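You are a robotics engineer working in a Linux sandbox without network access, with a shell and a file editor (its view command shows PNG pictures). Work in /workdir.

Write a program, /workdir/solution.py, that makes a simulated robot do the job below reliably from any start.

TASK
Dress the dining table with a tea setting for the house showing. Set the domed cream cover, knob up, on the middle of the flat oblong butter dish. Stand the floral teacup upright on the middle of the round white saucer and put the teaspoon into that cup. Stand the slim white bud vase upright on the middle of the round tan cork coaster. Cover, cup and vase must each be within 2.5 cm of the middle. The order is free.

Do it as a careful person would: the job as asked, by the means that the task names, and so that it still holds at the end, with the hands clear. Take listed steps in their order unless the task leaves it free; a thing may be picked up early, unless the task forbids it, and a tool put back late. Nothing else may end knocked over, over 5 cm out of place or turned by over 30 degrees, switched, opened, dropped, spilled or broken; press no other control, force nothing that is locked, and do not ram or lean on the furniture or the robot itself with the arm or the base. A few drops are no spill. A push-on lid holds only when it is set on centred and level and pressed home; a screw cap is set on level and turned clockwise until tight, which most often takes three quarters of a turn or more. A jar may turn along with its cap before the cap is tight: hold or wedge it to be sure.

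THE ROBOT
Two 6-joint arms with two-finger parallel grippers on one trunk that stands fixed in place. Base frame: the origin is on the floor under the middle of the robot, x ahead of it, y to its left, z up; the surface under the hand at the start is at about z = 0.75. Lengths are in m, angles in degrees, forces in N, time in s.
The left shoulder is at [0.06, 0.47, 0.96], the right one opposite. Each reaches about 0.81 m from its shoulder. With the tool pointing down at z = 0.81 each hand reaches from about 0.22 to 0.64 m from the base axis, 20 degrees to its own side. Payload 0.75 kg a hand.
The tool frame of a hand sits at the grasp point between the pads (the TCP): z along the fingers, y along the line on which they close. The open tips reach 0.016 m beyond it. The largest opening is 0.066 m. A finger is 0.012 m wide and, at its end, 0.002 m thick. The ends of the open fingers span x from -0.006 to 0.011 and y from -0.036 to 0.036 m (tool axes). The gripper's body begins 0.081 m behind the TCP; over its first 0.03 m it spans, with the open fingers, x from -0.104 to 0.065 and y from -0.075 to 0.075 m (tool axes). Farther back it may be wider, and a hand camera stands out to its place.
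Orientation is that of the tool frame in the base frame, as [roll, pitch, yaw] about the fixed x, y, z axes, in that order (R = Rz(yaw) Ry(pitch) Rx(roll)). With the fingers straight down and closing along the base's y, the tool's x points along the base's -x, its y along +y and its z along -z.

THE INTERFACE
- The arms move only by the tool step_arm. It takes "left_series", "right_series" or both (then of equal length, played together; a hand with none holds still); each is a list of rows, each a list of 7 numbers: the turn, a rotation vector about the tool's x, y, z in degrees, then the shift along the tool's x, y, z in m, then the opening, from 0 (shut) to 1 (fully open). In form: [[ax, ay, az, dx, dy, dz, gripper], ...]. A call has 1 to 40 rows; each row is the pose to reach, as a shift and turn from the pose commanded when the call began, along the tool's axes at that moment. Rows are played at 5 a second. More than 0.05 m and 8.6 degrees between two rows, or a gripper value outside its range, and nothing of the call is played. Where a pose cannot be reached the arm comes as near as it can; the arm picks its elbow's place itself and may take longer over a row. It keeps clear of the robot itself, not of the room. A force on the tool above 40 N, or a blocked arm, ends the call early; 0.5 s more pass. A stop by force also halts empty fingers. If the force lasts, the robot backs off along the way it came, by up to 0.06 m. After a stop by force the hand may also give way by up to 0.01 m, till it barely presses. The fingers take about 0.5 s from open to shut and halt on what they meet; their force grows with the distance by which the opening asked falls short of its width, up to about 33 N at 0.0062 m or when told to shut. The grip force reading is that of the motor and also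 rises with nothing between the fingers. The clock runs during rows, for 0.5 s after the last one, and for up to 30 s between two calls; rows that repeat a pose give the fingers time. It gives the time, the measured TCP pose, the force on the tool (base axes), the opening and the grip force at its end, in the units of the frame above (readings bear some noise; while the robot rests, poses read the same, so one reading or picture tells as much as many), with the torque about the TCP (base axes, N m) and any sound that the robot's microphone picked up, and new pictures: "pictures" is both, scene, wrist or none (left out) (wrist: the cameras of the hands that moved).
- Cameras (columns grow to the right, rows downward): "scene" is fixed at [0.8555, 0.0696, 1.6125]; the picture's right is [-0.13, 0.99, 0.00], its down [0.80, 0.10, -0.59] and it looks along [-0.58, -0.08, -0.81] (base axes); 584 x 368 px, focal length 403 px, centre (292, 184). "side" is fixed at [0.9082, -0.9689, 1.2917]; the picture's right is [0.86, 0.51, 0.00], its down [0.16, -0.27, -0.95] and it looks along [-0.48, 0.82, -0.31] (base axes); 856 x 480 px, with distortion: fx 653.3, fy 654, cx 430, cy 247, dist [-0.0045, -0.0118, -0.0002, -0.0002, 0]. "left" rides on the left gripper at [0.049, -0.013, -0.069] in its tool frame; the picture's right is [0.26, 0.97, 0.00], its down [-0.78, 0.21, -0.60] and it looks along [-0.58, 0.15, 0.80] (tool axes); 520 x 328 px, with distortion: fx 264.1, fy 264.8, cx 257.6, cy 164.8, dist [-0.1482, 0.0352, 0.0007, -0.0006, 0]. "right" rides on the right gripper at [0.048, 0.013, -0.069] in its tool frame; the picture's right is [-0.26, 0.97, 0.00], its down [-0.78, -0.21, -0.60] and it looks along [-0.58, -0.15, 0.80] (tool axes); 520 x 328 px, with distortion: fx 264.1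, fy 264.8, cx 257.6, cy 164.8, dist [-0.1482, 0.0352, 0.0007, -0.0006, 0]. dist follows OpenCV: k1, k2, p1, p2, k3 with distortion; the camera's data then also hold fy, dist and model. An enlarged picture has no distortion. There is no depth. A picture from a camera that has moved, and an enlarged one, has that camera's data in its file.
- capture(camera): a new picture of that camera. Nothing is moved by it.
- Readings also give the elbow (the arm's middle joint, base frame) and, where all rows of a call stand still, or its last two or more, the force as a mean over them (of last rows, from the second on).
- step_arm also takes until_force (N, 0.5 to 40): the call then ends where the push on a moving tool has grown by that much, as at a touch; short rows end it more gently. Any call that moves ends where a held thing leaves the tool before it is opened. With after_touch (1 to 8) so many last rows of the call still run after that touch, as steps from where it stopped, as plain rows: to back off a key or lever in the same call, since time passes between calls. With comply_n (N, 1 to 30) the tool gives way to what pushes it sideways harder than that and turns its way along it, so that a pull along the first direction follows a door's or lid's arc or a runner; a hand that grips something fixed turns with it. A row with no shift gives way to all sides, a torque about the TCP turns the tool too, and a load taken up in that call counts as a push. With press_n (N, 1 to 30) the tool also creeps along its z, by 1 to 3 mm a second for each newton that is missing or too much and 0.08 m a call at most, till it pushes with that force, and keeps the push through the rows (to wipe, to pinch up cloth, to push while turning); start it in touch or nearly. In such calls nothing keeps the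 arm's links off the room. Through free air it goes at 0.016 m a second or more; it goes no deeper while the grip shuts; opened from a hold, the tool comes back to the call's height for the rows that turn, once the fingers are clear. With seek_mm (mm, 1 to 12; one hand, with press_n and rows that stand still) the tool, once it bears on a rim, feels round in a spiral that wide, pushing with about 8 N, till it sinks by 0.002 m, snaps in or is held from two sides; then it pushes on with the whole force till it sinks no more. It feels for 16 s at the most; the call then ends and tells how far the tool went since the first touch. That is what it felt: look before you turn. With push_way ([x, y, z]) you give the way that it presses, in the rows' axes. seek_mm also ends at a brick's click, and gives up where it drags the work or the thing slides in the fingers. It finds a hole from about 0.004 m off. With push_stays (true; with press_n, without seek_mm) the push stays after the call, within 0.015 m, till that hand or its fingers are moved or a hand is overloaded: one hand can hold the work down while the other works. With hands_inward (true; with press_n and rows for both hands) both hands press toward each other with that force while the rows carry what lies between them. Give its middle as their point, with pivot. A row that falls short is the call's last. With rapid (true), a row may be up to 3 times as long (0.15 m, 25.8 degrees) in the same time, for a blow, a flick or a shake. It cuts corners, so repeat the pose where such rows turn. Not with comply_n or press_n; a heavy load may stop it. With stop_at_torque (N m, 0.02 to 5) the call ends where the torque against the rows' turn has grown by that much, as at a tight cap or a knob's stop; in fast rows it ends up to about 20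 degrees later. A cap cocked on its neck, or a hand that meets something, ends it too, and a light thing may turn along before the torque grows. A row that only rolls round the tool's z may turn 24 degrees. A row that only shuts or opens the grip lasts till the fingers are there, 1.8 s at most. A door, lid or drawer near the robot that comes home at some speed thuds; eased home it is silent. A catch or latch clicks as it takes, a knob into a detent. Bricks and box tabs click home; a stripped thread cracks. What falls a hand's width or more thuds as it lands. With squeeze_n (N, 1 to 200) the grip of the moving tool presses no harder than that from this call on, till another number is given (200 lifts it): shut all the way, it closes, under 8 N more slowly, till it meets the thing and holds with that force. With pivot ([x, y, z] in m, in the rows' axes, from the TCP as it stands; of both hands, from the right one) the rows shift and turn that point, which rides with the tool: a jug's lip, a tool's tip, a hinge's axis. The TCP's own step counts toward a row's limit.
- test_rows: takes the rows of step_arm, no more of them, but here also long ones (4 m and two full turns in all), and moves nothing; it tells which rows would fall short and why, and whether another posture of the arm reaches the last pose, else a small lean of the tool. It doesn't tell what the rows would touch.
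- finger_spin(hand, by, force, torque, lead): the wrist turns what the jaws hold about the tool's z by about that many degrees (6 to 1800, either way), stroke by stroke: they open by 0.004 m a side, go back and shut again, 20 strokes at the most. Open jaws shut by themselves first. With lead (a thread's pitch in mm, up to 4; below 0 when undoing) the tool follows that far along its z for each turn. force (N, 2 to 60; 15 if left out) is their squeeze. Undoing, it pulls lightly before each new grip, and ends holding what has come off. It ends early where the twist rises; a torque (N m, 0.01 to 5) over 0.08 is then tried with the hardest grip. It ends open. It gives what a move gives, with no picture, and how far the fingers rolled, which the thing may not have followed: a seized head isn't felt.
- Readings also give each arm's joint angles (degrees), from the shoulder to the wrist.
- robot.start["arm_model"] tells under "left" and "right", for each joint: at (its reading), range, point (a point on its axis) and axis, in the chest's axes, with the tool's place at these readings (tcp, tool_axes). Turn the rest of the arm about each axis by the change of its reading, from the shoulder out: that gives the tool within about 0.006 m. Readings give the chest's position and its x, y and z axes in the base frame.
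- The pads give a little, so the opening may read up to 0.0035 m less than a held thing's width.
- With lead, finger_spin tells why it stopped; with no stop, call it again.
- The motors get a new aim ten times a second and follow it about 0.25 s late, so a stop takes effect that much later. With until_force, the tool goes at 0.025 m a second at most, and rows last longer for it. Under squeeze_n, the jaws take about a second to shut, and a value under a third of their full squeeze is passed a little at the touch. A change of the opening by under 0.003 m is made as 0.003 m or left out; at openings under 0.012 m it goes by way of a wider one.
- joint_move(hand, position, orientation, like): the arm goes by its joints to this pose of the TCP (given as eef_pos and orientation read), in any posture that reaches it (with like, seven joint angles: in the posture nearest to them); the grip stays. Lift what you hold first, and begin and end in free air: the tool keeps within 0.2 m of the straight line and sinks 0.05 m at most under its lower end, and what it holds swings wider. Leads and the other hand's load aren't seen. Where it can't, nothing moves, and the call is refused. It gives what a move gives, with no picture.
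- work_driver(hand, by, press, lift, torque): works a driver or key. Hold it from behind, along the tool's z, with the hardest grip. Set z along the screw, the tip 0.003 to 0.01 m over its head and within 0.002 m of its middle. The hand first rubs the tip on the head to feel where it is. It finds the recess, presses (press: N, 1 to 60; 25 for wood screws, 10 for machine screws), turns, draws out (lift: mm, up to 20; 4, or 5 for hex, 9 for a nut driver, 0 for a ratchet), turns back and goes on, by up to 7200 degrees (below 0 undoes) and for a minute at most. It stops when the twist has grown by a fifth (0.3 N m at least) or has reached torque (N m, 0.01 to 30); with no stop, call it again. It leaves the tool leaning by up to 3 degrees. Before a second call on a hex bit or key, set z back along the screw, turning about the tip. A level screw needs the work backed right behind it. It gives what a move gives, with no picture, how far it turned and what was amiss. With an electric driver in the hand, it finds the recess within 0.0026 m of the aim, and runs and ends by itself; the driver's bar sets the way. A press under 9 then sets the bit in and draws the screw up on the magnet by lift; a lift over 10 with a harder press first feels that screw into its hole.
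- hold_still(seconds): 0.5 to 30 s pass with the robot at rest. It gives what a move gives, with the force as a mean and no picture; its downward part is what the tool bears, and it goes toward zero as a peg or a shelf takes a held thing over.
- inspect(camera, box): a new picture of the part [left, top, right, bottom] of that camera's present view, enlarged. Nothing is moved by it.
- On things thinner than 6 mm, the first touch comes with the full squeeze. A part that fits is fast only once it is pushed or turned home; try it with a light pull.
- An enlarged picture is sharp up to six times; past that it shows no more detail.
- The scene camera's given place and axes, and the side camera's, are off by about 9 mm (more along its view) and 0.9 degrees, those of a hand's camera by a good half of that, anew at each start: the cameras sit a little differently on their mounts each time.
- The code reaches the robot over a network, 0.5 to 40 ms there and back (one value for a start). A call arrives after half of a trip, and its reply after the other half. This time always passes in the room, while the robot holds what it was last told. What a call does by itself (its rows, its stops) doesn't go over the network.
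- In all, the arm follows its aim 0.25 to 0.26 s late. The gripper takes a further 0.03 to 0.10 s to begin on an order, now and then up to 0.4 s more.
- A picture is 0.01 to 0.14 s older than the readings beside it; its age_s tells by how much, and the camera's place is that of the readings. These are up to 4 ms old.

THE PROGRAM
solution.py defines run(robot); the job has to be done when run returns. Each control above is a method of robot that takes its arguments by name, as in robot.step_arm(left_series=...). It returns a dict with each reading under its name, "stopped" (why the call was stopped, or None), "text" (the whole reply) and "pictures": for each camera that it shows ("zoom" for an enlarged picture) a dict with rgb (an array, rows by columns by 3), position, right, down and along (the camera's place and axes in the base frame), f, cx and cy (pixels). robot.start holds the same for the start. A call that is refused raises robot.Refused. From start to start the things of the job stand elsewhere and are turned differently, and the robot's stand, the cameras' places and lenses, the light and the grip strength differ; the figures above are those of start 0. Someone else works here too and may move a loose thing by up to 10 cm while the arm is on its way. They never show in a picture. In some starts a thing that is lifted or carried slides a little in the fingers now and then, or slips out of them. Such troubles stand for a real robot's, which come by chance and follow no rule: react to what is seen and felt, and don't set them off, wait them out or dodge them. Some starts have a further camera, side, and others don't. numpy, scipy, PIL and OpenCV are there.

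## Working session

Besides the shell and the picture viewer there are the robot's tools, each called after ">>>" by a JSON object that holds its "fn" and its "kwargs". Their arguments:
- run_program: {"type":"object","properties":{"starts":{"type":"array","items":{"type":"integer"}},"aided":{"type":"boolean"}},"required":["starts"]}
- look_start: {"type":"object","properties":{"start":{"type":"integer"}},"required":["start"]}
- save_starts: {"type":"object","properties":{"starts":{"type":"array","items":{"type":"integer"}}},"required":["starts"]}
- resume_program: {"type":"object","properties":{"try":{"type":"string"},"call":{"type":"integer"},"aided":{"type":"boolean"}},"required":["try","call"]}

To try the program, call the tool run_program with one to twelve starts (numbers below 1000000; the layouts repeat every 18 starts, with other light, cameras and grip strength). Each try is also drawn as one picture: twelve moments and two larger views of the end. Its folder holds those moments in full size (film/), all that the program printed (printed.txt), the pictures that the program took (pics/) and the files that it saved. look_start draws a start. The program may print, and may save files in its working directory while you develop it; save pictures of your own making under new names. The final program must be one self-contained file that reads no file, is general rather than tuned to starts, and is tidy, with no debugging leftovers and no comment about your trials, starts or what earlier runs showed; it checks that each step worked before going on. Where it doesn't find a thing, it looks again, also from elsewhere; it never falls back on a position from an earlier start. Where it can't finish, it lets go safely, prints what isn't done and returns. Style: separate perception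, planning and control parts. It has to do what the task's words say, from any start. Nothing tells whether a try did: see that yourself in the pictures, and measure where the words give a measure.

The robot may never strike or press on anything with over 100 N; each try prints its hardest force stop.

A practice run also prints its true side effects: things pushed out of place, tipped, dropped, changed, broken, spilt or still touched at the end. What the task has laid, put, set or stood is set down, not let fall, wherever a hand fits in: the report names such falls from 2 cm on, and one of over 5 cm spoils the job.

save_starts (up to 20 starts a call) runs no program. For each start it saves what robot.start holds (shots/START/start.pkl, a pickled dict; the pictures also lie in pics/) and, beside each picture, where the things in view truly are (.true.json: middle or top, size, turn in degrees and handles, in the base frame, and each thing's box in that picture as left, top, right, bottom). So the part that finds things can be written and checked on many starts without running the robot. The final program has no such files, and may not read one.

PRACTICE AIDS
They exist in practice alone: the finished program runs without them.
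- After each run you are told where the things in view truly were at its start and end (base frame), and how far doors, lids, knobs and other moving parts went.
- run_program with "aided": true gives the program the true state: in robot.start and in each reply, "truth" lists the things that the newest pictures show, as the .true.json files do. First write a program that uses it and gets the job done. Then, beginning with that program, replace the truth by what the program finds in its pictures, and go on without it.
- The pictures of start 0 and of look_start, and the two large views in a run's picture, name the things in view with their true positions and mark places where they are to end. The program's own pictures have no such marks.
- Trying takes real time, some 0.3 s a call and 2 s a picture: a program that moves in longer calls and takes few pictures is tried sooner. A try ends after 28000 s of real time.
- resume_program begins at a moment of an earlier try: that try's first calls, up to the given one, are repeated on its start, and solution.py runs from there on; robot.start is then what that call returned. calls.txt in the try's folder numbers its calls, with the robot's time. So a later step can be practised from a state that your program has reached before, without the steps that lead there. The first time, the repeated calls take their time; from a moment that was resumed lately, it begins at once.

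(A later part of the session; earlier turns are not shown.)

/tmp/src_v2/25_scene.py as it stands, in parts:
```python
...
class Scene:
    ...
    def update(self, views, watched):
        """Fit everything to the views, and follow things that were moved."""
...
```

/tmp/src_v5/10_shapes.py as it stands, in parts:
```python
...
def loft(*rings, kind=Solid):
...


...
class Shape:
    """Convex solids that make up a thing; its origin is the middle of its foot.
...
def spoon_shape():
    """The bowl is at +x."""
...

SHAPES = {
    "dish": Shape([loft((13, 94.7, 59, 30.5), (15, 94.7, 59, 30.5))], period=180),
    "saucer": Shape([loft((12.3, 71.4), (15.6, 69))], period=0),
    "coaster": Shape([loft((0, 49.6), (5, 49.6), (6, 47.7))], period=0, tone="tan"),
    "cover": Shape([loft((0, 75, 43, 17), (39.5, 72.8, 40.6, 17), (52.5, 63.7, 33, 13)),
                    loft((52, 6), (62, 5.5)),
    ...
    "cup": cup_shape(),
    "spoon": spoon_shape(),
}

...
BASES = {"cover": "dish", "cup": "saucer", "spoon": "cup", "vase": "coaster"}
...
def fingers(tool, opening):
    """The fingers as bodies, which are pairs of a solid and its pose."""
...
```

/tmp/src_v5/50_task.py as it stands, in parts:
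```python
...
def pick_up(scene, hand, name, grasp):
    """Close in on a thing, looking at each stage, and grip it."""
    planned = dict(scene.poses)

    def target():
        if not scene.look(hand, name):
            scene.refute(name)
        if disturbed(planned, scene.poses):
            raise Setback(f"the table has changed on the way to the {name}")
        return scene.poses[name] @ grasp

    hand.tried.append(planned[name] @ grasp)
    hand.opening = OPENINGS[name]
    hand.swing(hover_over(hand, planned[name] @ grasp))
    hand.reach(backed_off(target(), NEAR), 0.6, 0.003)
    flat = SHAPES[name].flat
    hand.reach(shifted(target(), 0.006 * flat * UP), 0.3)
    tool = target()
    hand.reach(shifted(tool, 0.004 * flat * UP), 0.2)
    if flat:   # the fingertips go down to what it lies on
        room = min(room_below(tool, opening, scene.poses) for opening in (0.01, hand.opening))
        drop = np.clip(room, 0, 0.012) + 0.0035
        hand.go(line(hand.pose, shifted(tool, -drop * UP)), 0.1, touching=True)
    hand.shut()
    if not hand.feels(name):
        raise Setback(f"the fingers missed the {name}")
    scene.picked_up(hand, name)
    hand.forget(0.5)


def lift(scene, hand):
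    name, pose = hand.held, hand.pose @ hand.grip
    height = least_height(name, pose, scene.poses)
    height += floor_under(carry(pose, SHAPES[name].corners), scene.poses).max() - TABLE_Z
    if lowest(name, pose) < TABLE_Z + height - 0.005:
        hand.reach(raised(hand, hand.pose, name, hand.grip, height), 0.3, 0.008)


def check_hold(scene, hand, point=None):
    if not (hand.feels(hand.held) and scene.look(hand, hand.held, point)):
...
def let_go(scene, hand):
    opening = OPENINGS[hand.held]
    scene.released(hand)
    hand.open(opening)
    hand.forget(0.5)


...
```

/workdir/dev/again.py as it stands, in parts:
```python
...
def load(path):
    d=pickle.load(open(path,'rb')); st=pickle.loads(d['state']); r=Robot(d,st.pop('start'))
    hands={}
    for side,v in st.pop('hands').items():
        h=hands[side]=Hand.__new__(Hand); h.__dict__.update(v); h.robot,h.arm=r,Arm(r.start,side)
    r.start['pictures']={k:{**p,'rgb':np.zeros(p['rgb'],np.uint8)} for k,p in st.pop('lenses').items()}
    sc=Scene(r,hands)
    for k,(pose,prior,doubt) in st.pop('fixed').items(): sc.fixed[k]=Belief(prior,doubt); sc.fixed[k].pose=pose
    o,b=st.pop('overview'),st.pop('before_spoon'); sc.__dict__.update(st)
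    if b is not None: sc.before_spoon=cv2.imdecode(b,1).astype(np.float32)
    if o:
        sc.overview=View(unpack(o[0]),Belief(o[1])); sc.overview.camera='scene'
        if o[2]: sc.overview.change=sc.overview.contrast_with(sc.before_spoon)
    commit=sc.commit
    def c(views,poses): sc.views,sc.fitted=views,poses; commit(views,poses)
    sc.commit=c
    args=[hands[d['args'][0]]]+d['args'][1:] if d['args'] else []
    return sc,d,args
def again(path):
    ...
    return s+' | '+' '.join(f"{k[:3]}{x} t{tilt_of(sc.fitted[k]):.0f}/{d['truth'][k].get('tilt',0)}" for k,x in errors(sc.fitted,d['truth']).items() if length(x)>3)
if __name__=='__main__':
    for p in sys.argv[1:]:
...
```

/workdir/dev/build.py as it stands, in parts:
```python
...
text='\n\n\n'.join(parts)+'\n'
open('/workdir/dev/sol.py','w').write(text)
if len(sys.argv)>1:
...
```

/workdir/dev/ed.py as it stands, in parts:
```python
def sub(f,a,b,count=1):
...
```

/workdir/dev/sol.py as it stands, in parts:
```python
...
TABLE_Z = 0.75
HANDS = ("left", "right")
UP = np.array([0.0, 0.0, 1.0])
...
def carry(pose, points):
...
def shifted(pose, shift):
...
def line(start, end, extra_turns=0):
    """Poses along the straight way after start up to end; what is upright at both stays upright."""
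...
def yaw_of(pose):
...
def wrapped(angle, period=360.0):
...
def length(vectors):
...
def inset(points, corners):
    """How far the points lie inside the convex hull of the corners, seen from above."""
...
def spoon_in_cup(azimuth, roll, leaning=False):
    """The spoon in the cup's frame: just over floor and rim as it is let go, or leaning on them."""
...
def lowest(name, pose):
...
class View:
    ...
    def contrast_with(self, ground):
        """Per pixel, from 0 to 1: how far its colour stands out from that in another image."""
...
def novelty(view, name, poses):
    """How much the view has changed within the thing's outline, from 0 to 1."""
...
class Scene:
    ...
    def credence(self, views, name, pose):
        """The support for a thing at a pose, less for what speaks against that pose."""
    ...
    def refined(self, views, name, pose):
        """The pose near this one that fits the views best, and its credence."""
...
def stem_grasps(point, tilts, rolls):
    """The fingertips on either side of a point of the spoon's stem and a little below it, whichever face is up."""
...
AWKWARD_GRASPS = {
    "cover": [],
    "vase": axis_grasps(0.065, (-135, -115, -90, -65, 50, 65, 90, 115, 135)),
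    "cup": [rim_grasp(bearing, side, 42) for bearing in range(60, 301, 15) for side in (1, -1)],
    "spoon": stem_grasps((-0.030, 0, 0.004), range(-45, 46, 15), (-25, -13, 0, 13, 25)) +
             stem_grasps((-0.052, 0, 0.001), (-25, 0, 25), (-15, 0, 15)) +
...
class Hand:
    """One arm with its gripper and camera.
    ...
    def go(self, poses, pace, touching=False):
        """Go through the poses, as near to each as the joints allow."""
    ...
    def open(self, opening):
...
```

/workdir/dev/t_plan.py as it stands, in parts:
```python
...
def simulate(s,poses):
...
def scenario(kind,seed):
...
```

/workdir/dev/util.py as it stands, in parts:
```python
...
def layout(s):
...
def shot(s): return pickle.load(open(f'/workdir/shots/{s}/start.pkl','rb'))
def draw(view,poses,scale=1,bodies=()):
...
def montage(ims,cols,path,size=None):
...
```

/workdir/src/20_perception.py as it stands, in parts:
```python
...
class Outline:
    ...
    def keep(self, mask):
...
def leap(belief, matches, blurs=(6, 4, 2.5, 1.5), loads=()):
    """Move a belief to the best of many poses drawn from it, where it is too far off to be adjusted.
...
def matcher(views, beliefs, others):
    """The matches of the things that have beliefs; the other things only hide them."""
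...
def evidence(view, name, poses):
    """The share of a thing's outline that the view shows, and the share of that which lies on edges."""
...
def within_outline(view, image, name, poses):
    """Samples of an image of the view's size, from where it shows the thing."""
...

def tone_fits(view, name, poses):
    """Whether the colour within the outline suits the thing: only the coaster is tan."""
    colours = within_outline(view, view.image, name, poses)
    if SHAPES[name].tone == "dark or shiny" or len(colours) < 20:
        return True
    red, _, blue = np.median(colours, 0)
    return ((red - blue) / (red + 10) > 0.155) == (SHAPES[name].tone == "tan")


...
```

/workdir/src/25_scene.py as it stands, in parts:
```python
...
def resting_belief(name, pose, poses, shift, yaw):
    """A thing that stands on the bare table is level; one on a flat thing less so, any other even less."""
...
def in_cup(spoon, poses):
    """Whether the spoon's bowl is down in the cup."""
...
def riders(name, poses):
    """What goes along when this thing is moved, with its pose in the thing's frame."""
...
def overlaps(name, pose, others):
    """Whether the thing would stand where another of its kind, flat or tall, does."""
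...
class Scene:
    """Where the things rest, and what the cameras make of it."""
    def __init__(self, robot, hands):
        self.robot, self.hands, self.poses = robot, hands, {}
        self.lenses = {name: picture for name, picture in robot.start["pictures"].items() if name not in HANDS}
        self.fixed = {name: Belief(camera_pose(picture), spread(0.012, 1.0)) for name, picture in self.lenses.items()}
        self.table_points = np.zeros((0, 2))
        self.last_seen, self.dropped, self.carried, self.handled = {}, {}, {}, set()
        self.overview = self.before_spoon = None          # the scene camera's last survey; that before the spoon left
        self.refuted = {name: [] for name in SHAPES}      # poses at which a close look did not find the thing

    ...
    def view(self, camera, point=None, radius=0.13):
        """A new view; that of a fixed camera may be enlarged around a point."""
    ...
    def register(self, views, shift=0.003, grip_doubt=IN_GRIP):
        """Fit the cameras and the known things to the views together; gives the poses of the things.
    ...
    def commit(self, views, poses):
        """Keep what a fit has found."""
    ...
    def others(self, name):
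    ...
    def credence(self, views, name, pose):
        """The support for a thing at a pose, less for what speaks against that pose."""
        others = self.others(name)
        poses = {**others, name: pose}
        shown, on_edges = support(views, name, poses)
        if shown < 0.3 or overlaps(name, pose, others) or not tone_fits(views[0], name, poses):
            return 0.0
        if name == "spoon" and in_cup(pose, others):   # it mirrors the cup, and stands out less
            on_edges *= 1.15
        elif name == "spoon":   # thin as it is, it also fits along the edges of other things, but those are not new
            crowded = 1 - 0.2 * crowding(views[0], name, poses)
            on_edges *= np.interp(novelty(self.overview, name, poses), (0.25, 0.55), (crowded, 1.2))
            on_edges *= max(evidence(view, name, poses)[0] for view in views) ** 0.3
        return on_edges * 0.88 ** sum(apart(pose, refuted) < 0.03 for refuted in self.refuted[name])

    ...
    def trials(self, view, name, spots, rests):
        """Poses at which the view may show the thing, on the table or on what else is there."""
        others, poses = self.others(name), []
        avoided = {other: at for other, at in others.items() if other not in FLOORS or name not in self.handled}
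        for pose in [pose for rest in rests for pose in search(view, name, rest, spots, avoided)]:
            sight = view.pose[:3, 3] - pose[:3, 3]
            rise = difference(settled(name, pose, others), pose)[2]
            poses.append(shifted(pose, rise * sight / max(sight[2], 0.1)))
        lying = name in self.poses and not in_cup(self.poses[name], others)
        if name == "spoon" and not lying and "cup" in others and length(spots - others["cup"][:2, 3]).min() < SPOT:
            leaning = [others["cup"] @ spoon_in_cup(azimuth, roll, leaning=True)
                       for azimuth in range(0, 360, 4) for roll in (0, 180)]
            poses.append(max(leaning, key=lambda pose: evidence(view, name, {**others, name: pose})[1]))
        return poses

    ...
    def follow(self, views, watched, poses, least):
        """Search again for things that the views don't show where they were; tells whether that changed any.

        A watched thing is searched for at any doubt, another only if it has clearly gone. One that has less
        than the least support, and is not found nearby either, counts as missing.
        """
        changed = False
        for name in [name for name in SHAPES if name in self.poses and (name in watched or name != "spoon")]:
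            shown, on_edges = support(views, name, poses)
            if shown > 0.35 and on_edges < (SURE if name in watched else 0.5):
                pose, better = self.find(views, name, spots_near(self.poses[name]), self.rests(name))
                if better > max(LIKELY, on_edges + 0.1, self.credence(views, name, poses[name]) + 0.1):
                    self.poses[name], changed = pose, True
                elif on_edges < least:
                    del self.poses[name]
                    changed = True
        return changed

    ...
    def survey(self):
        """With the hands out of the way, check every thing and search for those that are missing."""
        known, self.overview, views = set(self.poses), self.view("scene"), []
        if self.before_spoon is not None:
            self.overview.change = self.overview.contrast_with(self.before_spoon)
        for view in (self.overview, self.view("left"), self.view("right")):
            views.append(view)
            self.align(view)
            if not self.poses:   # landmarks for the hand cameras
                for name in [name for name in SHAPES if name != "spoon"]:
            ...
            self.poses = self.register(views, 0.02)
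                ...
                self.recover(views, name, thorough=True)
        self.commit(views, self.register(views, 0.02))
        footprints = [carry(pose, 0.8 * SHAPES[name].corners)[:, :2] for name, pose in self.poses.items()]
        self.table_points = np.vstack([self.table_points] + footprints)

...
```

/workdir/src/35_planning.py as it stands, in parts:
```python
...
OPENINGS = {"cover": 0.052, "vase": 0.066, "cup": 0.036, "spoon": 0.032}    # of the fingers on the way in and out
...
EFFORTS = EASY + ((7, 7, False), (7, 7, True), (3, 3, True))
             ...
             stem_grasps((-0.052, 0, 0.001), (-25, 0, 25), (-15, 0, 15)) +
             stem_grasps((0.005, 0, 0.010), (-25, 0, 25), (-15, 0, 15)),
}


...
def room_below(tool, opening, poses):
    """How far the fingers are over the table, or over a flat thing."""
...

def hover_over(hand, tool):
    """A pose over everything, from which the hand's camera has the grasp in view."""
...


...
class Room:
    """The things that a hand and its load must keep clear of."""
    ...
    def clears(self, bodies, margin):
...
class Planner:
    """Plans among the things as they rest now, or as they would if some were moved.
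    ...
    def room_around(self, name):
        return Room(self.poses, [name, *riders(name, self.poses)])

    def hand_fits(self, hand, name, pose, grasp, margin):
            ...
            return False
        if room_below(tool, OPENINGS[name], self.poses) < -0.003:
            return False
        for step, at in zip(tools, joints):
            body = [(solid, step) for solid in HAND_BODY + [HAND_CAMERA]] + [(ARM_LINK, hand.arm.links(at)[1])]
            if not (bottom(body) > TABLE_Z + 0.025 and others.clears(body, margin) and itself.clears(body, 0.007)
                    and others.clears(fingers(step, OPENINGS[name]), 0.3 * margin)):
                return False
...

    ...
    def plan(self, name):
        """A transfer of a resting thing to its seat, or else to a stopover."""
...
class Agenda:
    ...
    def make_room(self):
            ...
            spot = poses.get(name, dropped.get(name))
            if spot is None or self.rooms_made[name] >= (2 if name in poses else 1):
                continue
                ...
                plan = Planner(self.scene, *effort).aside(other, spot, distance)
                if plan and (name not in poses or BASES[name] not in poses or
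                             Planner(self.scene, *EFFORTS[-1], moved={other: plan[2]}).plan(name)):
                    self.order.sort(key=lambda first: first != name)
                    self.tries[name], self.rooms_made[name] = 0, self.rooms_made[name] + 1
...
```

```bash
cd /workdir && export OMP_NUM_THREADS=1 && cat > /tmp/e6.py <<'E'
import sys; sys.path.insert(0,'/workdir/dev')
from ed import sub
f='src/20_perception.py'
sub(f,'''def tone_fits(view, name, poses):
    """Whether the colour within the outline suits the thing: only the coaster is tan."""
    colours = within_outline(view, view.image, name, poses)
    if SHAPES[name].tone == "dark or shiny" or len(colours) < 20:
        return True
    red, _, blue = np.median(colours, 0)
    return ((red - blue) / (red + 10) > 0.155) == (SHAPES[name].tone == "tan")
''','''def tone_match(view, name, poses):
    """How well the colour within the outline suits the thing, up to 1; lenient, since cameras have colour casts."""
    colours = within_outline(view, view.image, name, poses)
    if SHAPES[name].tone == "dark or shiny" or len(colours) < 20:
        return 1.0
    red, _, blue = np.median(colours, 0)
    warmth = (red - blue) / (red + 10)
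    if SHAPES[name].tone == "tan":
        return np.interp(warmth, (0.0, 0.14), (0.7, 1))
    return np.interp(warmth, (0.16, 0.36), (1, 0.7))
''')
f='src/10_shapes.py'
c='''    "coaster": Shape([loft((0, 49.6), (5, 49.6), (6, 47.7))], period=0, tone="tan"),
'''
sub(f,c,''); sub(f,'''    "spoon": spoon_shape(),
''',c+'''    "spoon": spoon_shape(),
''')
sub(f,'SHAPES = {\n','# In the order of the search: a thing with a plain outline comes after those that may be mistaken for it.\nSHAPES = {\n')
f='src/25_scene.py'
sub(f,''' or overlaps(name, pose, others) or not tone_fits(views[0], name, poses):
            return 0.0
''',''' or overlaps(name, pose, others):
            return 0.0
        on_edges *= tone_match(views[0], name, poses)
''')
sub(f,'''        self.refuted = {name''','''        self.unseen = {}                                  # things that have gone missing since the last survey
        self.refuted = {name''')
sub(f,'''                    del self.poses[name]
                    changed = True
''','''                    self.unseen[name], changed = self.poses.pop(name), True
''')
sub(f,'''        self.commit(views, self.register(views, 0.02))
''','''        self.commit(views, self.register(views, 0.02))
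        self.unseen = {}
''')
sub(f,'''        lying = name in self.poses and not in_cup(self.poses[name], others)
''','''        if name in self.poses and name != "spoon":   # the search passes over places that are half hidden
            belief = resting_belief(name, self.poses[name], others, 0.015, 10)
            leap(belief, matcher([view], {name: belief}, others))
            poses.append(belief.pose)
        lying = name in self.poses and not in_cup(self.poses[name], others)
''')
f='src/35_planning.py'
sub(f,'''        return Room(self.poses, [name, *riders(name, self.poses)])
''','''        """A thing that has gone missing may well be where it was."""
        return Room({**self.scene.unseen, **self.poses}, [name, *riders(name, self.poses)])
''')
sub(f,'''            if spot is None or self.rooms_made''','''            if spot is None or BASES[name] not in poses or self.rooms_made''')
sub(f,'''                if plan and (name not in poses or BASES[name] not in poses or
                             Planner(self.scene, *EFFORTS[-1], moved={other: plan[2]}).plan(name)):
''','''                if plan and (name not in poses or Planner(self.scene, *EFFORTS[-1], moved={other: plan[2]}).plan(name)):
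''')
sub(f,'''        if room_below(tool, OPENINGS[name], self.poses) < -0.003:
            return False
''','''        if room_below(tool, OPENINGS[name], self.poses) < -0.003 or not others.clears(fingers(tool, 0), 0.3 * margin):
            return False
''')
sub('dev/again.py',"o,b=st.pop('overview'),st.pop('before_spoon'); sc.__dict__.update(st)","o,b=st.pop('overview'),st.pop('before_spoon'); sc.__dict__.update(st)")
E
python3 /tmp/e6.py && python3 dev/build.py x_debug && python3 dev/again.py runs/018_start50/state69.pkl runs/018_start48/state09.pkl; cat > dev/t_first.py <<'E'
"""First survey on the saved start pictures."""
from again import *
from multiprocessing import Pool
class Fake:
    def __init__(s,st): s.start=st
    def capture(s,camera): return {'pictures':{camera:s.start['pictures'][camera]}}
    def inspect(s,camera,box):
        p=s.start['pictures'][camera]; l,t,r,b=box; k=p['rgb'].shape[0]/(b-t)
        return {'pictures':{'zoom':{**p,'rgb':cv2.resize(p['rgb'][t:b,l:r],None,fx=k,fy=k,interpolation=cv2.INTER_CUBIC),'f':p['f']*k,'cx':(p['cx']-l)*k,'cy':(p['cy']-t)*k}}}
def one(s):
    r=Fake(shot(s)); sc=Scene(r,{h:Hand(r,h) for h in HANDS}); t=time.process_time(); keep={}; commit=sc.commit
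    def c(v,p): keep['v']=v; commit(v,p)
    sc.commit=c; sc.survey(); tr=layout(s)
    e={n:(sc.poses[n][:2,3]-tr[n][:2,3])*1e3 for n in sc.poses}; g=np.median(list(e.values()),0)
    bad=[f"{n}:{length(x-g):.0f}/y{wrapped(yaw_of(sc.poses[n])-yaw_of(tr[n]),SHAPES[n].period or 1):.0f}" for n,x in e.items() if length(x-g)>8 or abs(wrapped(yaw_of(sc.poses[n])-yaw_of(tr[n]),SHAPES[n].period or 1))>15]
    miss=[n for n in SHAPES if n not in sc.poses]
    vis=lambda n:[round(evidence(v,n,{k:shifted(p,np.r_[g/1e3,0]) for k,p in tr.items()})[0],1) for v in keep['v']]
    if bad or miss or length(g)>25: return f"{s} g{g} {bad} missing {[(n,vis(n)) for n in miss]} {time.process_time()-t:.0f}s"
if __name__=='__main__':
    with Pool(2) as p:
        for r in p.imap(one,range(int(sys.argv[1]),int(sys.argv[2]))):
            if r: print(r.replace('np.float64',''),flush=True)
E
time python3 dev/t_first.py 100 140
```

```text
runs/018_start50/state69.pkl look ['right', 'spoon'] was True now True dis:-/- sau:95/- coa:-/- cov:99/- cup:87/- vas:98/- spo:-/91 |  2.3s
runs/018_start48/state09.pkl survey [] was None now None dis:97/98/92/96 sau:98/98/98/95 vas:92/90/87/89 cup:92/94/77/87 spo:71/83/91/81 cov:93/83/84/89 coa:94/86/91/96 |  5.2s
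104 g[ 5.1 -2.8] ['spoon:248/y-178'] missing [] 23s
108 g[-6.9  8.7] ['cup:1/y-118'] missing [] 28s
114 g[-11.1   9.3] ['spoon:5/y172'] missing [] 46s
117 g[  0.5 -12.2] [] missing [('vase', [1.0, 0.0, 1.0]), ('coaster', [(0.7), 0.0, 1.0])] 65s
120 g[-7.9  2.9] ['cup:2/y-71'] missing [] 29s
121 g[-5.8 -0.9] ['spoon:561/y25'] missing [] 45s
127 g[ 1.1 -6.8] ['cup:6/y-121'] missing [] 26s
132 g[-2.4  9.1] ['spoon:337/y-177'] missing [] 49s
Still running in the background as job /tmp/bash_jobs.1000/89624dd8ec9c (pid 8573).
```

```bash
sleep 45; cat /tmp/bash_jobs.1000/89624dd8ec9c/stdout | tail -6; cat /tmp/bash_jobs.1000/89624dd8ec9c/rc
```

```text
117 g[  0.5 -12.2] [] missing [('vase', [1.0, 0.0, 1.0]), ('coaster', [(0.7), 0.0, 1.0])] 65s
120 g[-7.9  2.9] ['cup:2/y-71'] missing [] 29s
121 g[-5.8 -0.9] ['spoon:561/y25'] missing [] 45s
127 g[ 1.1 -6.8] ['cup:6/y-121'] missing [] 26s
132 g[-2.4  9.1] ['spoon:337/y-177'] missing [] 49s
135 g[-5.6 -3.3] ['spoon:341/y48'] missing [] 44s
0
```

```bash
cd /workdir && export OMP_NUM_THREADS=1 && cat > /tmp/q.py <<'E'
import sys; sys.path.insert(0,'/workdir/dev')
from t_first import *
def run1(s):
    r=Fake(shot(s)); sc=Scene(r,{h:Hand(r,h) for h in HANDS}); keep={}; commit=sc.commit
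    def c(v,p): keep['v']=v; commit(v,p)
    sc.commit=c; sc.survey(); tr=layout(s); V=keep['v']
    g=np.median([(sc.poses[n][:3,3]-tr[n][:3,3]) for n in sc.poses],0)*(1,1,0); T={k:shifted(p,g) for k,p in tr.items()}
    out=f'{s} '
    for n in (['vase','coaster'] if s==117 else ['spoon']):
        out+=f"{n} truth ev {np.round(100*np.array([evidence(v,n,T) for v in V])).astype(int).tolist()} refined {sc.refined(V,n,T[n])[1]:.2f} "
        if n in sc.poses: out+=f"found {np.round(100*np.array([evidence(v,n,sc.poses) for v in V])).astype(int).tolist()} {sc.credence(V,n,sc.poses[n]):.2f}"
    return out,[draw(v,sc.poses) for v in V]
with Pool(2) as p: R=p.map(run1,[114,117,104,121,132,135])
for o,_ in R: print(o)
montage(R[0][1]+R[1][1]+[r[1][0] for r in R[2:5]],3,'/tmp/m.png',(520,328))
E
python3 /tmp/q.py
```

```text
114 spoon truth ev [[100, 71], [0, 0], [0, 0]] refined 0.76 found [[100, 68], [0, 0], [0, 0]] 0.68
117 vase truth ev [[100, 72], [0, 0], [100, 74]] refined 0.79 coaster truth ev [[68, 82], [0, 0], [100, 84]] refined 0.75 
104 spoon truth ev [[100, 72], [0, 0], [50, 54]] refined 0.73 found [[59, 69], [0, 0], [0, 0]] 0.79
121 spoon truth ev [[100, 56], [0, 0], [100, 55]] refined 0.58 found [[100, 65], [0, 0], [0, 0]] 0.65
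132 spoon truth ev [[100, 69], [0, 0], [76, 67]] refined 0.63 found [[100, 59], [0, 0], [0, 0]] 0.59
135 spoon truth ev [[100, 83], [0, 0], [48, 81]] refined 0.82 found [[50, 72], [0, 0], [0, 0]] 0.83
```

View /tmp/m.png

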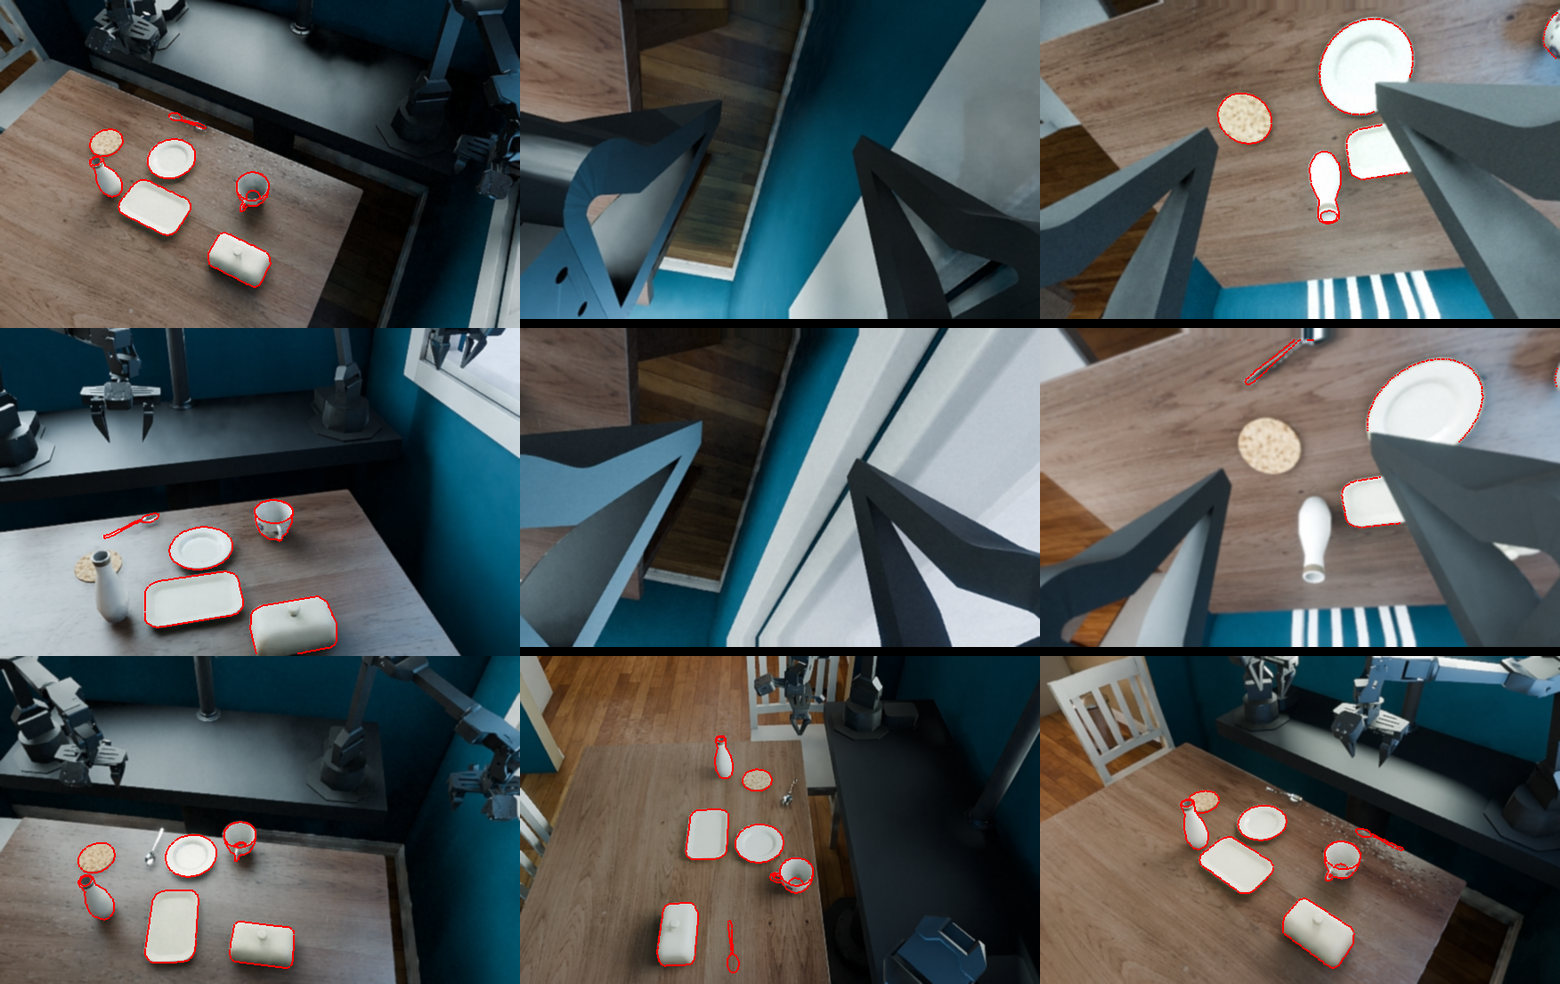

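```bash
cd /workdir && export OMP_NUM_THREADS=1 && cat > /tmp/q.py <<'E'
import sys; sys.path.insert(0,'/workdir/dev')
from t_first import *
s=117
r=Fake(shot(s)); sc=Scene(r,{h:Hand(r,h) for h in HANDS}); f=sc.find; tr=layout(s)
def find(v,n,sp,*a):
    x=f(v,n,sp,*a)
    if n in('vase','coaster') and (len(sp)>4 or x[1]>0.5): print(n,len(v),len(sp),None if x[0] is None else (x[0][:3,3]-tr[n][:3,3])*1e3,round(x[1],2))
    return x
sc.find=find; fo=sc.follow
def follow(*a): print('follow',list(sc.poses)); x=fo(*a); print(' ->',list(sc.poses)); return x
sc.follow=follow; sc.survey(); print(list(sc.poses))
E
python3 /tmp/q.py &
cat > /tmp/q2.py <<'E'
import sys; sys.path.insert(0,'/workdir/dev')
from again import *
real,false=[],[]
for p in sorted(glob.glob('/workdir/runs/01[478]*/state*.pkl')):
    d=pickle.load(open(p,'rb'))
    if d['kind']!='survey': continue
    sc,d,args=load(p)
    if sc.before_spoon is None or 'cup' not in sc.poses or 'start50' in p and int(p[-6:-4])>68: continue
    v=sc.view('scene'); v.change=v.contrast_with(sc.before_spoon); P=sc.others('spoon')
    ev,pose=max(((evidence(v,'spoon',{**P,'spoon':x})[1],x) for x in [P['cup']@spoon_in_cup(a,r,True) for a in range(0,360,6) for r in (0,)]),key=lambda x:x[0])
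    t=d['truth']['spoon']; isin=t['centre'][2]>0.795
    if isin and 'spoon' in sc.poses and in_cup(sc.poses['spoon'],sc.poses): pose=sc.poses['spoon']; pose=sc.refined([v],'spoon',pose)[0]
    (real if isin else false).append((round(ev,2),round(float(novelty(v,'spoon',{**P,'spoon':pose})),2)))
print('real',len(real),np.percentile(real,(0,5,25,50,100),axis=0).T.round(2).tolist()); print('false',len(false),np.percentile(false,(0,50,75,95,100),axis=0).T.round(2).tolist())
E
python3 /tmp/q2.py; wait
```

```text
real 61 [[0.34, 0.36, 0.46, 0.6, 0.81], [0.0, 0.31, 0.51, 0.64, 0.86]]
false 11 [[0.36, 0.48, 0.49, 0.54, 0.58], [0.0, 0.0, 0.0, 0.01, 0.02]]
vase 1 45 [ 90.3 -33.1   0. ] 0.34
coaster 1 45 [140.5 130.8  -0. ] 0.35
follow ['dish', 'saucer', 'cover', 'cup']
 -> ['dish', 'saucer', 'cover', 'cup']
vase 3 45 [-13.2  -0.7  -0. ] 0.51
vase 1 4 [100.9 387.6  31.8] 0.59
coaster 3 45 [-4.1 -2.  -0. ] 0.48
['saucer', 'cover', 'cup', 'dish', 'spoon']
```

```bash
cd /workdir && export OMP_NUM_THREADS=1 && cat > /tmp/e7.py <<'E'
import sys; sys.path.insert(0,'/workdir/dev')
from ed import sub
f='src/25_scene.py'
sub(f,'''        if name == "spoon" and in_cup(pose, others):   # it mirrors the cup, and stands out less
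            on_edges *= 1.15
''','''        if name == "spoon" and in_cup(pose, others):   # it mirrors the cup and stands out less, but it must be new
            unchanged = self.overview.change is not None and novelty(self.overview, name, poses) < 0.12
            on_edges *= 0.7 if unchanged else 1.15
''')
sub(f,'''        lying = name in self.poses and not in_cup(self.poses[name], others)
''','''        lying = name not in self.handled or (name in self.poses and not in_cup(self.poses[name], others))
''')
E
python3 /tmp/e7.py && python3 dev/build.py x_debug && cat > /tmp/q.py <<'E'
import sys; sys.path.insert(0,'/workdir/dev')
from t_plan import *
from multiprocessing import Pool
full=list(AWKWARD_GRASPS['spoon']); n=len(stem_grasps((0.005,0,0.01),(-25,0,25),(-15,0,15)))
def one(k):
    out=[]
    for opening,neck in ((0.032,1),(0.032,0),(0.018,0)):
        OPENINGS['spoon']=opening; AWKWARD_GRASPS['spoon']=full if neck else full[:-n]
        s,poses,text=scenario('spoon',k); r=simulate(s,poses)
        out.append('N' if 'NONE' in r else 'A' if 'ASIDE' in r else '*' if '*' in r else 'v' if 'spo' in r and r.count('spo')>1 else '.')
        if out==['.']: return '...'
    return ''.join(out)
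with Pool(2) as p: R=p.map(one,range(60),1)
print(' '.join(f'{k}:{r}' for k,r in enumerate(R) if r!='...'))
for i in range(3): print({c:sum(r[i]==c for r in R) for c in '.v*AN'})
E
time timeout 560 python3 /tmp/q.py
```

```text
0:AAA 1:*** 4:*** 14:*** 16:**. 21:vv. 24:**. 26:*** 27:AAA 32:**A 34:**. 39:AAA 42:**. 45:**. 47:**. 48:AA. 52:***
{'.': 43, 'v': 1, '*': 12, 'A': 4, 'N': 0}
{'.': 43, 'v': 1, '*': 12, 'A': 4, 'N': 0}
{'.': 51, 'v': 0, '*': 5, 'A': 4, 'N': 0}
real	1m18.182s
user	2m25.806s
sys	0m5.193s
```

```bash
cd /workdir && export OMP_NUM_THREADS=1 && cat > /tmp/e8.py <<'E'
import sys; sys.path.insert(0,'/workdir/dev')
from ed import sub
f='src/35_planning.py'
sub(f,''' +
             stem_grasps((0.005, 0, 0.010), (-25, 0, 25), (-15, 0, 15)),
''',''',
''')
sub(f,'''def hover_over(''','''def opening_for(name, tool, poses):
    """How far the fingers open for a grasp; less for the spoon where it lies close to a rim."""
    cramped = name == "spoon" and room_below(tool, OPENINGS[name], poses) < -0.003
    return 0.018 if cramped else OPENINGS[name]


def way_out(name, pose, poses):
    """The shift along the table that frees a thing which may reach under the rim of the dish or the saucer."""
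    points, shift = carry(pose, SHAPES[name].corners), np.zeros(3)
    for base in [base for base in ("dish", "saucer") if base in poses and SHAPES[name].flat]:
        depths = inset(points, carry(poses[base], SHAPES[base].corners))
        if -0.006 < depths.max() < 0.02:
            away = (points[depths.argmax()] - poses[base][:3, 3]) * (1, 1, 0)
            shift += (depths.max() + 0.008) * away / length(away)
    return shift


def hover_over(''')
sub(f,'''        if room_below(tool, OPENINGS[name], self.poses) < -0.003 or not''','''        opening = opening_for(name, tool, self.poses)
        if room_below(tool, opening, self.poses) < -0.003 or not''')
sub(f,'others.clears(fingers(step, OPENINGS[name]), 0.3 * margin)','others.clears(fingers(step, opening), 0.3 * margin)')
f='src/50_task.py'
sub(f,'''    hand.opening = OPENINGS[name]
''','''    hand.opening = opening_for(name, planned[name] @ grasp, planned)
''')
sub(f,'''    opening = OPENINGS[hand.held]
''','''    opening = opening_for(hand.held, hand.pose, scene.poses)
''')
sub(f,'''    if lowest(name, pose) < TABLE_Z + height - 0.005:
''','''    if lowest(name, pose) < TABLE_Z + height - 0.005:
        sideways = way_out(name, pose, scene.poses)
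        if sideways.any():
            hand.go(line(hand.pose, shifted(hand.pose, sideways + 0.005 * UP)), 0.2, touching=True)
''')
E
python3 /tmp/e8.py && python3 dev/build.py x_debug && python3 dev/t_plan.py spoon 14 18 | cut -c1-200; awk 'length>120{print FILENAME": "FNR}' src/*.py
```

```text
spoon 14 spoon [ 0.32 -0.  ] y-50 t9: 14 | vas r t15/15 b46/100 p43 | spo* r t35/25 b66/54 p46
spoon 15 spoon [0.39 0.04] y16 t0: 15 | spo l t20/25 b66/75 p55 | vas r t15/15 b57/103 p41
spoon 16 spoon [ 0.34 -0.06] y65 t167: 16 | spo r t9/51 b80/48 p49 | vas r t0/0 b68/96 p60
spoon 17 spoon [ 0.4  -0.17] y-95 t8: 17 | spo r t8/45 b85/55 p41 | vas r t45/45 b46/114 p39
src/25_scene.py: 206
```

>>> {"fn": "run_program", "kwargs": {"starts": [50,48,117,104,114,121,132,124], "aided": true}}

```text
start 50: the program ran to its end; ended at 276 s after 153 calls; force stops 0; side effects: none; picture: runs/021_start50/film.png
truly, at the start (base frame, m): butter dish lid middle [0.586, 0.293, 0.787], turned 90.0 degrees; butter dish top [0.562, 0.066, 0.756], turned -170.0 degrees; floral teacup middle [0.316, 0.194, 0.783], turned 0.0 degrees; saucer top [0.351, 0.06, 0.755], turned 0.0 degrees; teaspoon middle [0.331, -0.05, 0.757], turned 0.0 degrees; bud vase middle [0.544, -0.121, 0.825], turned -72.0 degrees; coaster top [0.389, -0.206, 0.756], turned 128.0 degrees; coaster middle [0.389, -0.206, 0.753], turned 128.0 degrees; gold-rimmed saucer middle [0.351, 0.06, 0.759], turned 0.0 degrees; butter dish middle [0.562, 0.066, 0.758], turned -170.0 degrees
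truly, at the end (base frame, m): butter dish lid middle [0.562, 0.064, 0.794], turned 10.0 degrees; butter dish top [0.562, 0.066, 0.756], turned -170.0 degrees; floral teacup middle [0.362, 0.062, 0.788], turned 1.0 degrees; saucer top [0.351, 0.06, 0.755], turned 0.0 degrees; teaspoon middle [0.322, 0.075, 0.81], turned -24.0 degrees; bud vase middle [0.388, -0.205, 0.831], turned -70.0 degrees; coaster top [0.389, -0.206, 0.756], turned 128.0 degrees; coaster middle [0.389, -0.206, 0.753], turned 128.0 degrees
done: set the cover on the butter dish
done: stand the cup on the saucer
done: put the spoon into the cup
done: stand the vase on the coaster
end: cover 2 cup 4 spoon 42 vase 1
looks 33 cpu 85

start 48: the program ran to its end; ended at 290 s after 166 calls; force stops 0; side effects: none; picture: runs/021_start48/film.png
truly, at the start (base frame, m): butter dish lid middle [0.54, 0.31, 0.787], turned 90.0 degrees; butter dish top [0.582, 0.119, 0.756], turned 83.0 degrees; floral teacup middle [0.331, 0.404, 0.783], turned 0.0 degrees; saucer top [0.39, 0.156, 0.755], turned 0.0 degrees; teaspoon middle [0.331, 0.035, 0.757], turned -179.0 degrees; bud vase middle [0.565, -0.044, 0.825], turned -167.0 degrees; coaster top [0.362, -0.072, 0.756], turned 150.0 degrees; coaster middle [0.362, -0.072, 0.753], turned 150.0 degrees; gold-rimmed saucer middle [0.39, 0.156, 0.759], turned 0.0 degrees; butter dish middle [0.582, 0.119, 0.758], turned 83.0 degrees
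truly, at the end (base frame, m): butter dish lid middle [0.582, 0.119, 0.794], turned 83.0 degrees; butter dish top [0.582, 0.119, 0.756], turned 83.0 degrees; floral teacup middle [0.397, 0.156, 0.788], turned 4.0 degrees; saucer top [0.39, 0.156, 0.755], turned 0.0 degrees; teaspoon middle [0.397, 0.181, 0.81], turned -115.0 degrees; bud vase middle [0.361, -0.075, 0.831], turned 176.0 degrees; coaster top [0.362, -0.072, 0.756], turned 150.0 degrees
the table has changed on the way to the cover
done: set the cover on the butter dish
done: stand the cup on the saucer
done: put the spoon into the cup
done: stand the vase on the coaster
end: cover 0 cup 7 spoon 25 vase 3
looks 37 cpu 88

start 117: the program ran to its end; ended at 358 s after 206 calls; force stops 0; side effects: none; picture: runs/021_start117/film.png
truly, at the start (base frame, m): butter dish lid middle [0.705, 0.13, 0.787], turned 90.0 degrees; butter dish top [0.59, -0.042, 0.756], turned 90.0 degrees; floral teacup middle [0.428, 0.163, 0.783], turned 0.0 degrees; saucer top [0.44, -0.012, 0.755], turned 0.0 degrees; teaspoon middle [0.321, -0.168, 0.757], turned 109.0 degrees; bud vase middle [0.587, -0.192, 0.825], turned 31.0 degrees; coaster top [0.444, -0.235, 0.756], turned 34.0 degrees; coaster middle [0.444, -0.235, 0.753], turned 34.0 degrees; gold-rimmed saucer middle [0.44, -0.012, 0.759], turned 0.0 degrees; butter dish middle [0.59, -0.042, 0.758], turned 90.0 degrees
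truly, at the end (base frame, m): butter dish lid middle [0.595, -0.043, 0.794], turned 91.0 degrees; butter dish top [0.59, -0.042, 0.756], turned 90.0 degrees; floral teacup middle [0.453, -0.014, 0.788], turned 0.0 degrees; saucer top [0.44, -0.012, 0.755], turned 0.0 degrees; teaspoon middle [0.41, -0.021, 0.81], turned 12.0 degrees; bud vase middle [0.446, -0.233, 0.831], turned 25.0 degrees; coaster top [0.444, -0.235, 0.756], turned 34.0 degrees; coaster middle [0.444, -0.235, 0.753], turned 34.0 degrees
done: set the cover on the butter dish
done: stand the cup on the saucer
done: put the spoon into the cup
done: stand the vase on the coaster
end: cover 5 cup 2 spoon 44 vase 3
looks 33 cpu 139

start 104: the program ran to its end; ended at 258 s after 151 calls; force stops 0; side effects: none; picture: runs/021_start104/film.png
truly, at the start (base frame, m): butter dish lid middle [0.586, 0.293, 0.787], turned 90.0 degrees; butter dish top [0.562, 0.066, 0.756], turned -170.0 degrees; floral teacup middle [0.316, 0.194, 0.783], turned 0.0 degrees; saucer top [0.351, 0.06, 0.755], turned 0.0 degrees; teaspoon middle [0.331, -0.05, 0.757], turned 0.0 degrees; bud vase middle [0.544, -0.121, 0.825], turned -72.0 degrees; coaster top [0.389, -0.206, 0.756], turned 128.0 degrees; coaster middle [0.389, -0.206, 0.753], turned 128.0 degrees; gold-rimmed saucer middle [0.351, 0.06, 0.759], turned 0.0 degrees; butter dish middle [0.562, 0.066, 0.758], turned -170.0 degrees
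truly, at the end (base frame, m): butter dish lid middle [0.566, 0.066, 0.794], turned 10.0 degrees; butter dish top [0.562, 0.066, 0.756], turned -170.0 degrees; floral teacup middle [0.36, 0.061, 0.788], turned 4.0 degrees; saucer top [0.351, 0.06, 0.755], turned 0.0 degrees; teaspoon middle [0.319, 0.07, 0.81], turned -26.0 degrees; bud vase middle [0.386, -0.207, 0.831], turned -75.0 degrees; coaster top [0.389, -0.206, 0.756], turned 128.0 degrees; coaster middle [0.389, -0.206, 0.753], turned 128.0 degrees
done: set the cover on the butter dish
done: stand the cup on the saucer
done: put the spoon into the cup
done: stand the vase on the coaster
end: cover 4 cup 5 spoon 42 vase 3
looks 33 cpu 68

start 114: the program ran to its end; ended at 406 s after 250 calls; force stops 1, the hardest at 40 N; side effects: none; picture: runs/021_start114/film.png
truly, at the start (base frame, m): butter dish lid middle [0.619, 0.186, 0.787], turned 90.0 degrees; butter dish top [0.59, -0.097, 0.756], turned 90.0 degrees; floral teacup middle [0.45, 0.132, 0.783], turned 0.0 degrees; saucer top [0.432, -0.145, 0.755], turned -170.0 degrees; teaspoon middle [0.291, -0.179, 0.757], turned 96.0 degrees; bud vase middle [0.594, -0.241, 0.825], turned -5.0 degrees; coaster top [0.47, -0.366, 0.756], turned -157.0 degrees; gold-rimmed saucer middle [0.432, -0.145, 0.759], turned -170.0 degrees; coaster middle [0.47, -0.366, 0.753], turned -157.0 degrees; butter dish middle [0.59, -0.097, 0.758], turned 90.0 degrees
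truly, at the end (base frame, m): butter dish lid middle [0.59, -0.095, 0.794], turned 90.0 degrees; butter dish top [0.59, -0.097, 0.756], turned 90.0 degrees; floral teacup middle [0.443, -0.144, 0.788], turned -3.0 degrees; saucer top [0.432, -0.145, 0.755], turned -170.0 degrees; teaspoon middle [0.426, -0.172, 0.81], turned 85.0 degrees; bud vase middle [0.468, -0.37, 0.831], turned -8.0 degrees; coaster top [0.47, -0.366, 0.756], turned -157.0 degrees; coaster middle [0.47, -0.366, 0.753], turned -157.0 degrees
the left arm stopped: stopped in row 19 (left hand): the force on the tool passed its limit at 40 N (the readings are from after the stop); the commanded pose is now the measured one
done: set the cover on the butter dish
done: stand the cup on the saucer
done: put the spoon into the cup
done: stand the vase on the coaster
end: cover 2 cup 4 spoon 33 vase 4
looks 50 cpu 102

start 121: the program ran to its end; ended at 339 s after 200 calls; force stops 0; side effects: none; picture: runs/021_start121/film.png
truly, at the start (base frame, m): butter dish lid middle [0.642, 0.286, 0.787], turned 90.0 degrees; butter dish top [0.59, -0.041, 0.756], turned 90.0 degrees; floral teacup middle [0.349, 0.145, 0.783], turned 0.0 degrees; saucer top [0.434, 0.002, 0.755], turned 85.0 degrees; teaspoon middle [0.326, -0.213, 0.757], turned 71.0 degrees; bud vase middle [0.549, -0.316, 0.825], turned -99.0 degrees; coaster top [0.439, -0.277, 0.756], turned 177.0 degrees; coaster middle [0.439, -0.277, 0.753], turned 177.0 degrees; gold-rimmed saucer middle [0.434, 0.002, 0.759], turned 85.0 degrees; butter dish middle [0.59, -0.041, 0.758], turned 90.0 degrees
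truly, at the end (base frame, m): butter dish lid middle [0.593, -0.04, 0.794], turned 91.0 degrees; butter dish top [0.59, -0.041, 0.756], turned 90.0 degrees; floral teacup middle [0.451, 0.006, 0.788], turned 12.0 degrees; saucer top [0.434, 0.002, 0.755], turned 85.0 degrees; teaspoon middle [0.469, 0.004, 0.812], turned -177.0 degrees; bud vase middle [0.44, -0.276, 0.831], turned -100.0 degrees; coaster top [0.439, -0.277, 0.756], turned 177.0 degrees; coaster middle [0.439, -0.277, 0.753], turned 177.0 degrees
the table has changed on the way to the cup
done: set the cover on the butter dish
done: stand the cup on the saucer
done: put the spoon into the cup
done: stand the vase on the coaster
end: cover 3 cup 3 spoon 18 vase 1
looks 36 cpu 124

start 132: the program ran to its end; ended at 361 s after 212 calls; force stops 0; side effects: none; picture: runs/021_start132/film.png
truly, at the start (base frame, m): butter dish lid middle [0.619, 0.186, 0.787], turned 90.0 degrees; butter dish top [0.59, -0.097, 0.756], turned 90.0 degrees; floral teacup middle [0.45, 0.132, 0.783], turned 0.0 degrees; saucer top [0.432, -0.145, 0.755], turned -170.0 degrees; teaspoon middle [0.291, -0.179, 0.757], turned 96.0 degrees; bud vase middle [0.594, -0.241, 0.825], turned -5.0 degrees; coaster top [0.47, -0.366, 0.756], turned -157.0 degrees; gold-rimmed saucer middle [0.432, -0.145, 0.759], turned -170.0 degrees; coaster middle [0.47, -0.366, 0.753], turned -157.0 degrees; butter dish middle [0.59, -0.097, 0.758], turned 90.0 degrees
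truly, at the end (base frame, m): butter dish lid middle [0.591, -0.096, 0.794], turned 90.0 degrees; butter dish top [0.59, -0.097, 0.756], turned 90.0 degrees; floral teacup middle [0.443, -0.142, 0.788], turned 14.0 degrees; saucer top [0.432, -0.145, 0.755], turned -170.0 degrees; teaspoon middle [0.429, -0.175, 0.81], turned 93.0 degrees; bud vase middle [0.468, -0.366, 0.831], turned -4.0 degrees; coaster top [0.47, -0.366, 0.756], turned -157.0 degrees; coaster middle [0.47, -0.366, 0.753], turned -157.0 degrees
the table has changed on the way to the cup
done: set the cover on the butter dish
done: stand the cup on the saucer
done: put the spoon into the cup
done: stand the vase on the coaster
end: cover 1 cup 3 spoon 36 vase 2
looks 44 cpu 108

start 124: the program ran to its end; ended at 277 s after 154 calls; force stops 0; side effects: none; picture: runs/021_start124/film.png
truly, at the start (base frame, m): butter dish lid middle [0.525, 0.286, 0.787], turned 90.0 degrees; butter dish top [0.532, 0.003, 0.756], turned 95.0 degrees; floral teacup middle [0.314, 0.343, 0.783], turned 0.0 degrees; saucer top [0.339, 0.06, 0.755], turned 0.0 degrees; teaspoon middle [0.319, -0.05, 0.757], turned 0.0 degrees; bud vase middle [0.496, -0.257, 0.825], turned -82.0 degrees; coaster top [0.347, -0.217, 0.756], turned 33.0 degrees; coaster middle [0.347, -0.217, 0.753], turned 33.0 degrees; gold-rimmed saucer middle [0.339, 0.06, 0.759], turned 0.0 degrees; butter dish middle [0.532, 0.003, 0.758], turned 95.0 degrees
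truly, at the end (base frame, m): butter dish lid middle [0.532, 0.005, 0.794], turned 95.0 degrees; butter dish top [0.532, 0.003, 0.756], turned 95.0 degrees; floral teacup middle [0.35, 0.061, 0.788], turned 0.0 degrees; saucer top [0.339, 0.06, 0.755], turned 0.0 degrees; teaspoon middle [0.307, 0.067, 0.811], turned -15.0 degrees; bud vase middle [0.346, -0.218, 0.831], turned -84.0 degrees; coaster top [0.347, -0.217, 0.756], turned 33.0 degrees; coaster middle [0.347, -0.217, 0.753], turned 33.0 degrees
done: set the cover on the butter dish
done: stand the cup on the saucer
done: put the spoon into the cup
done: stand the vase on the coaster
end: cover 2 cup 3 spoon 43 vase 1
looks 33 cpu 87
```

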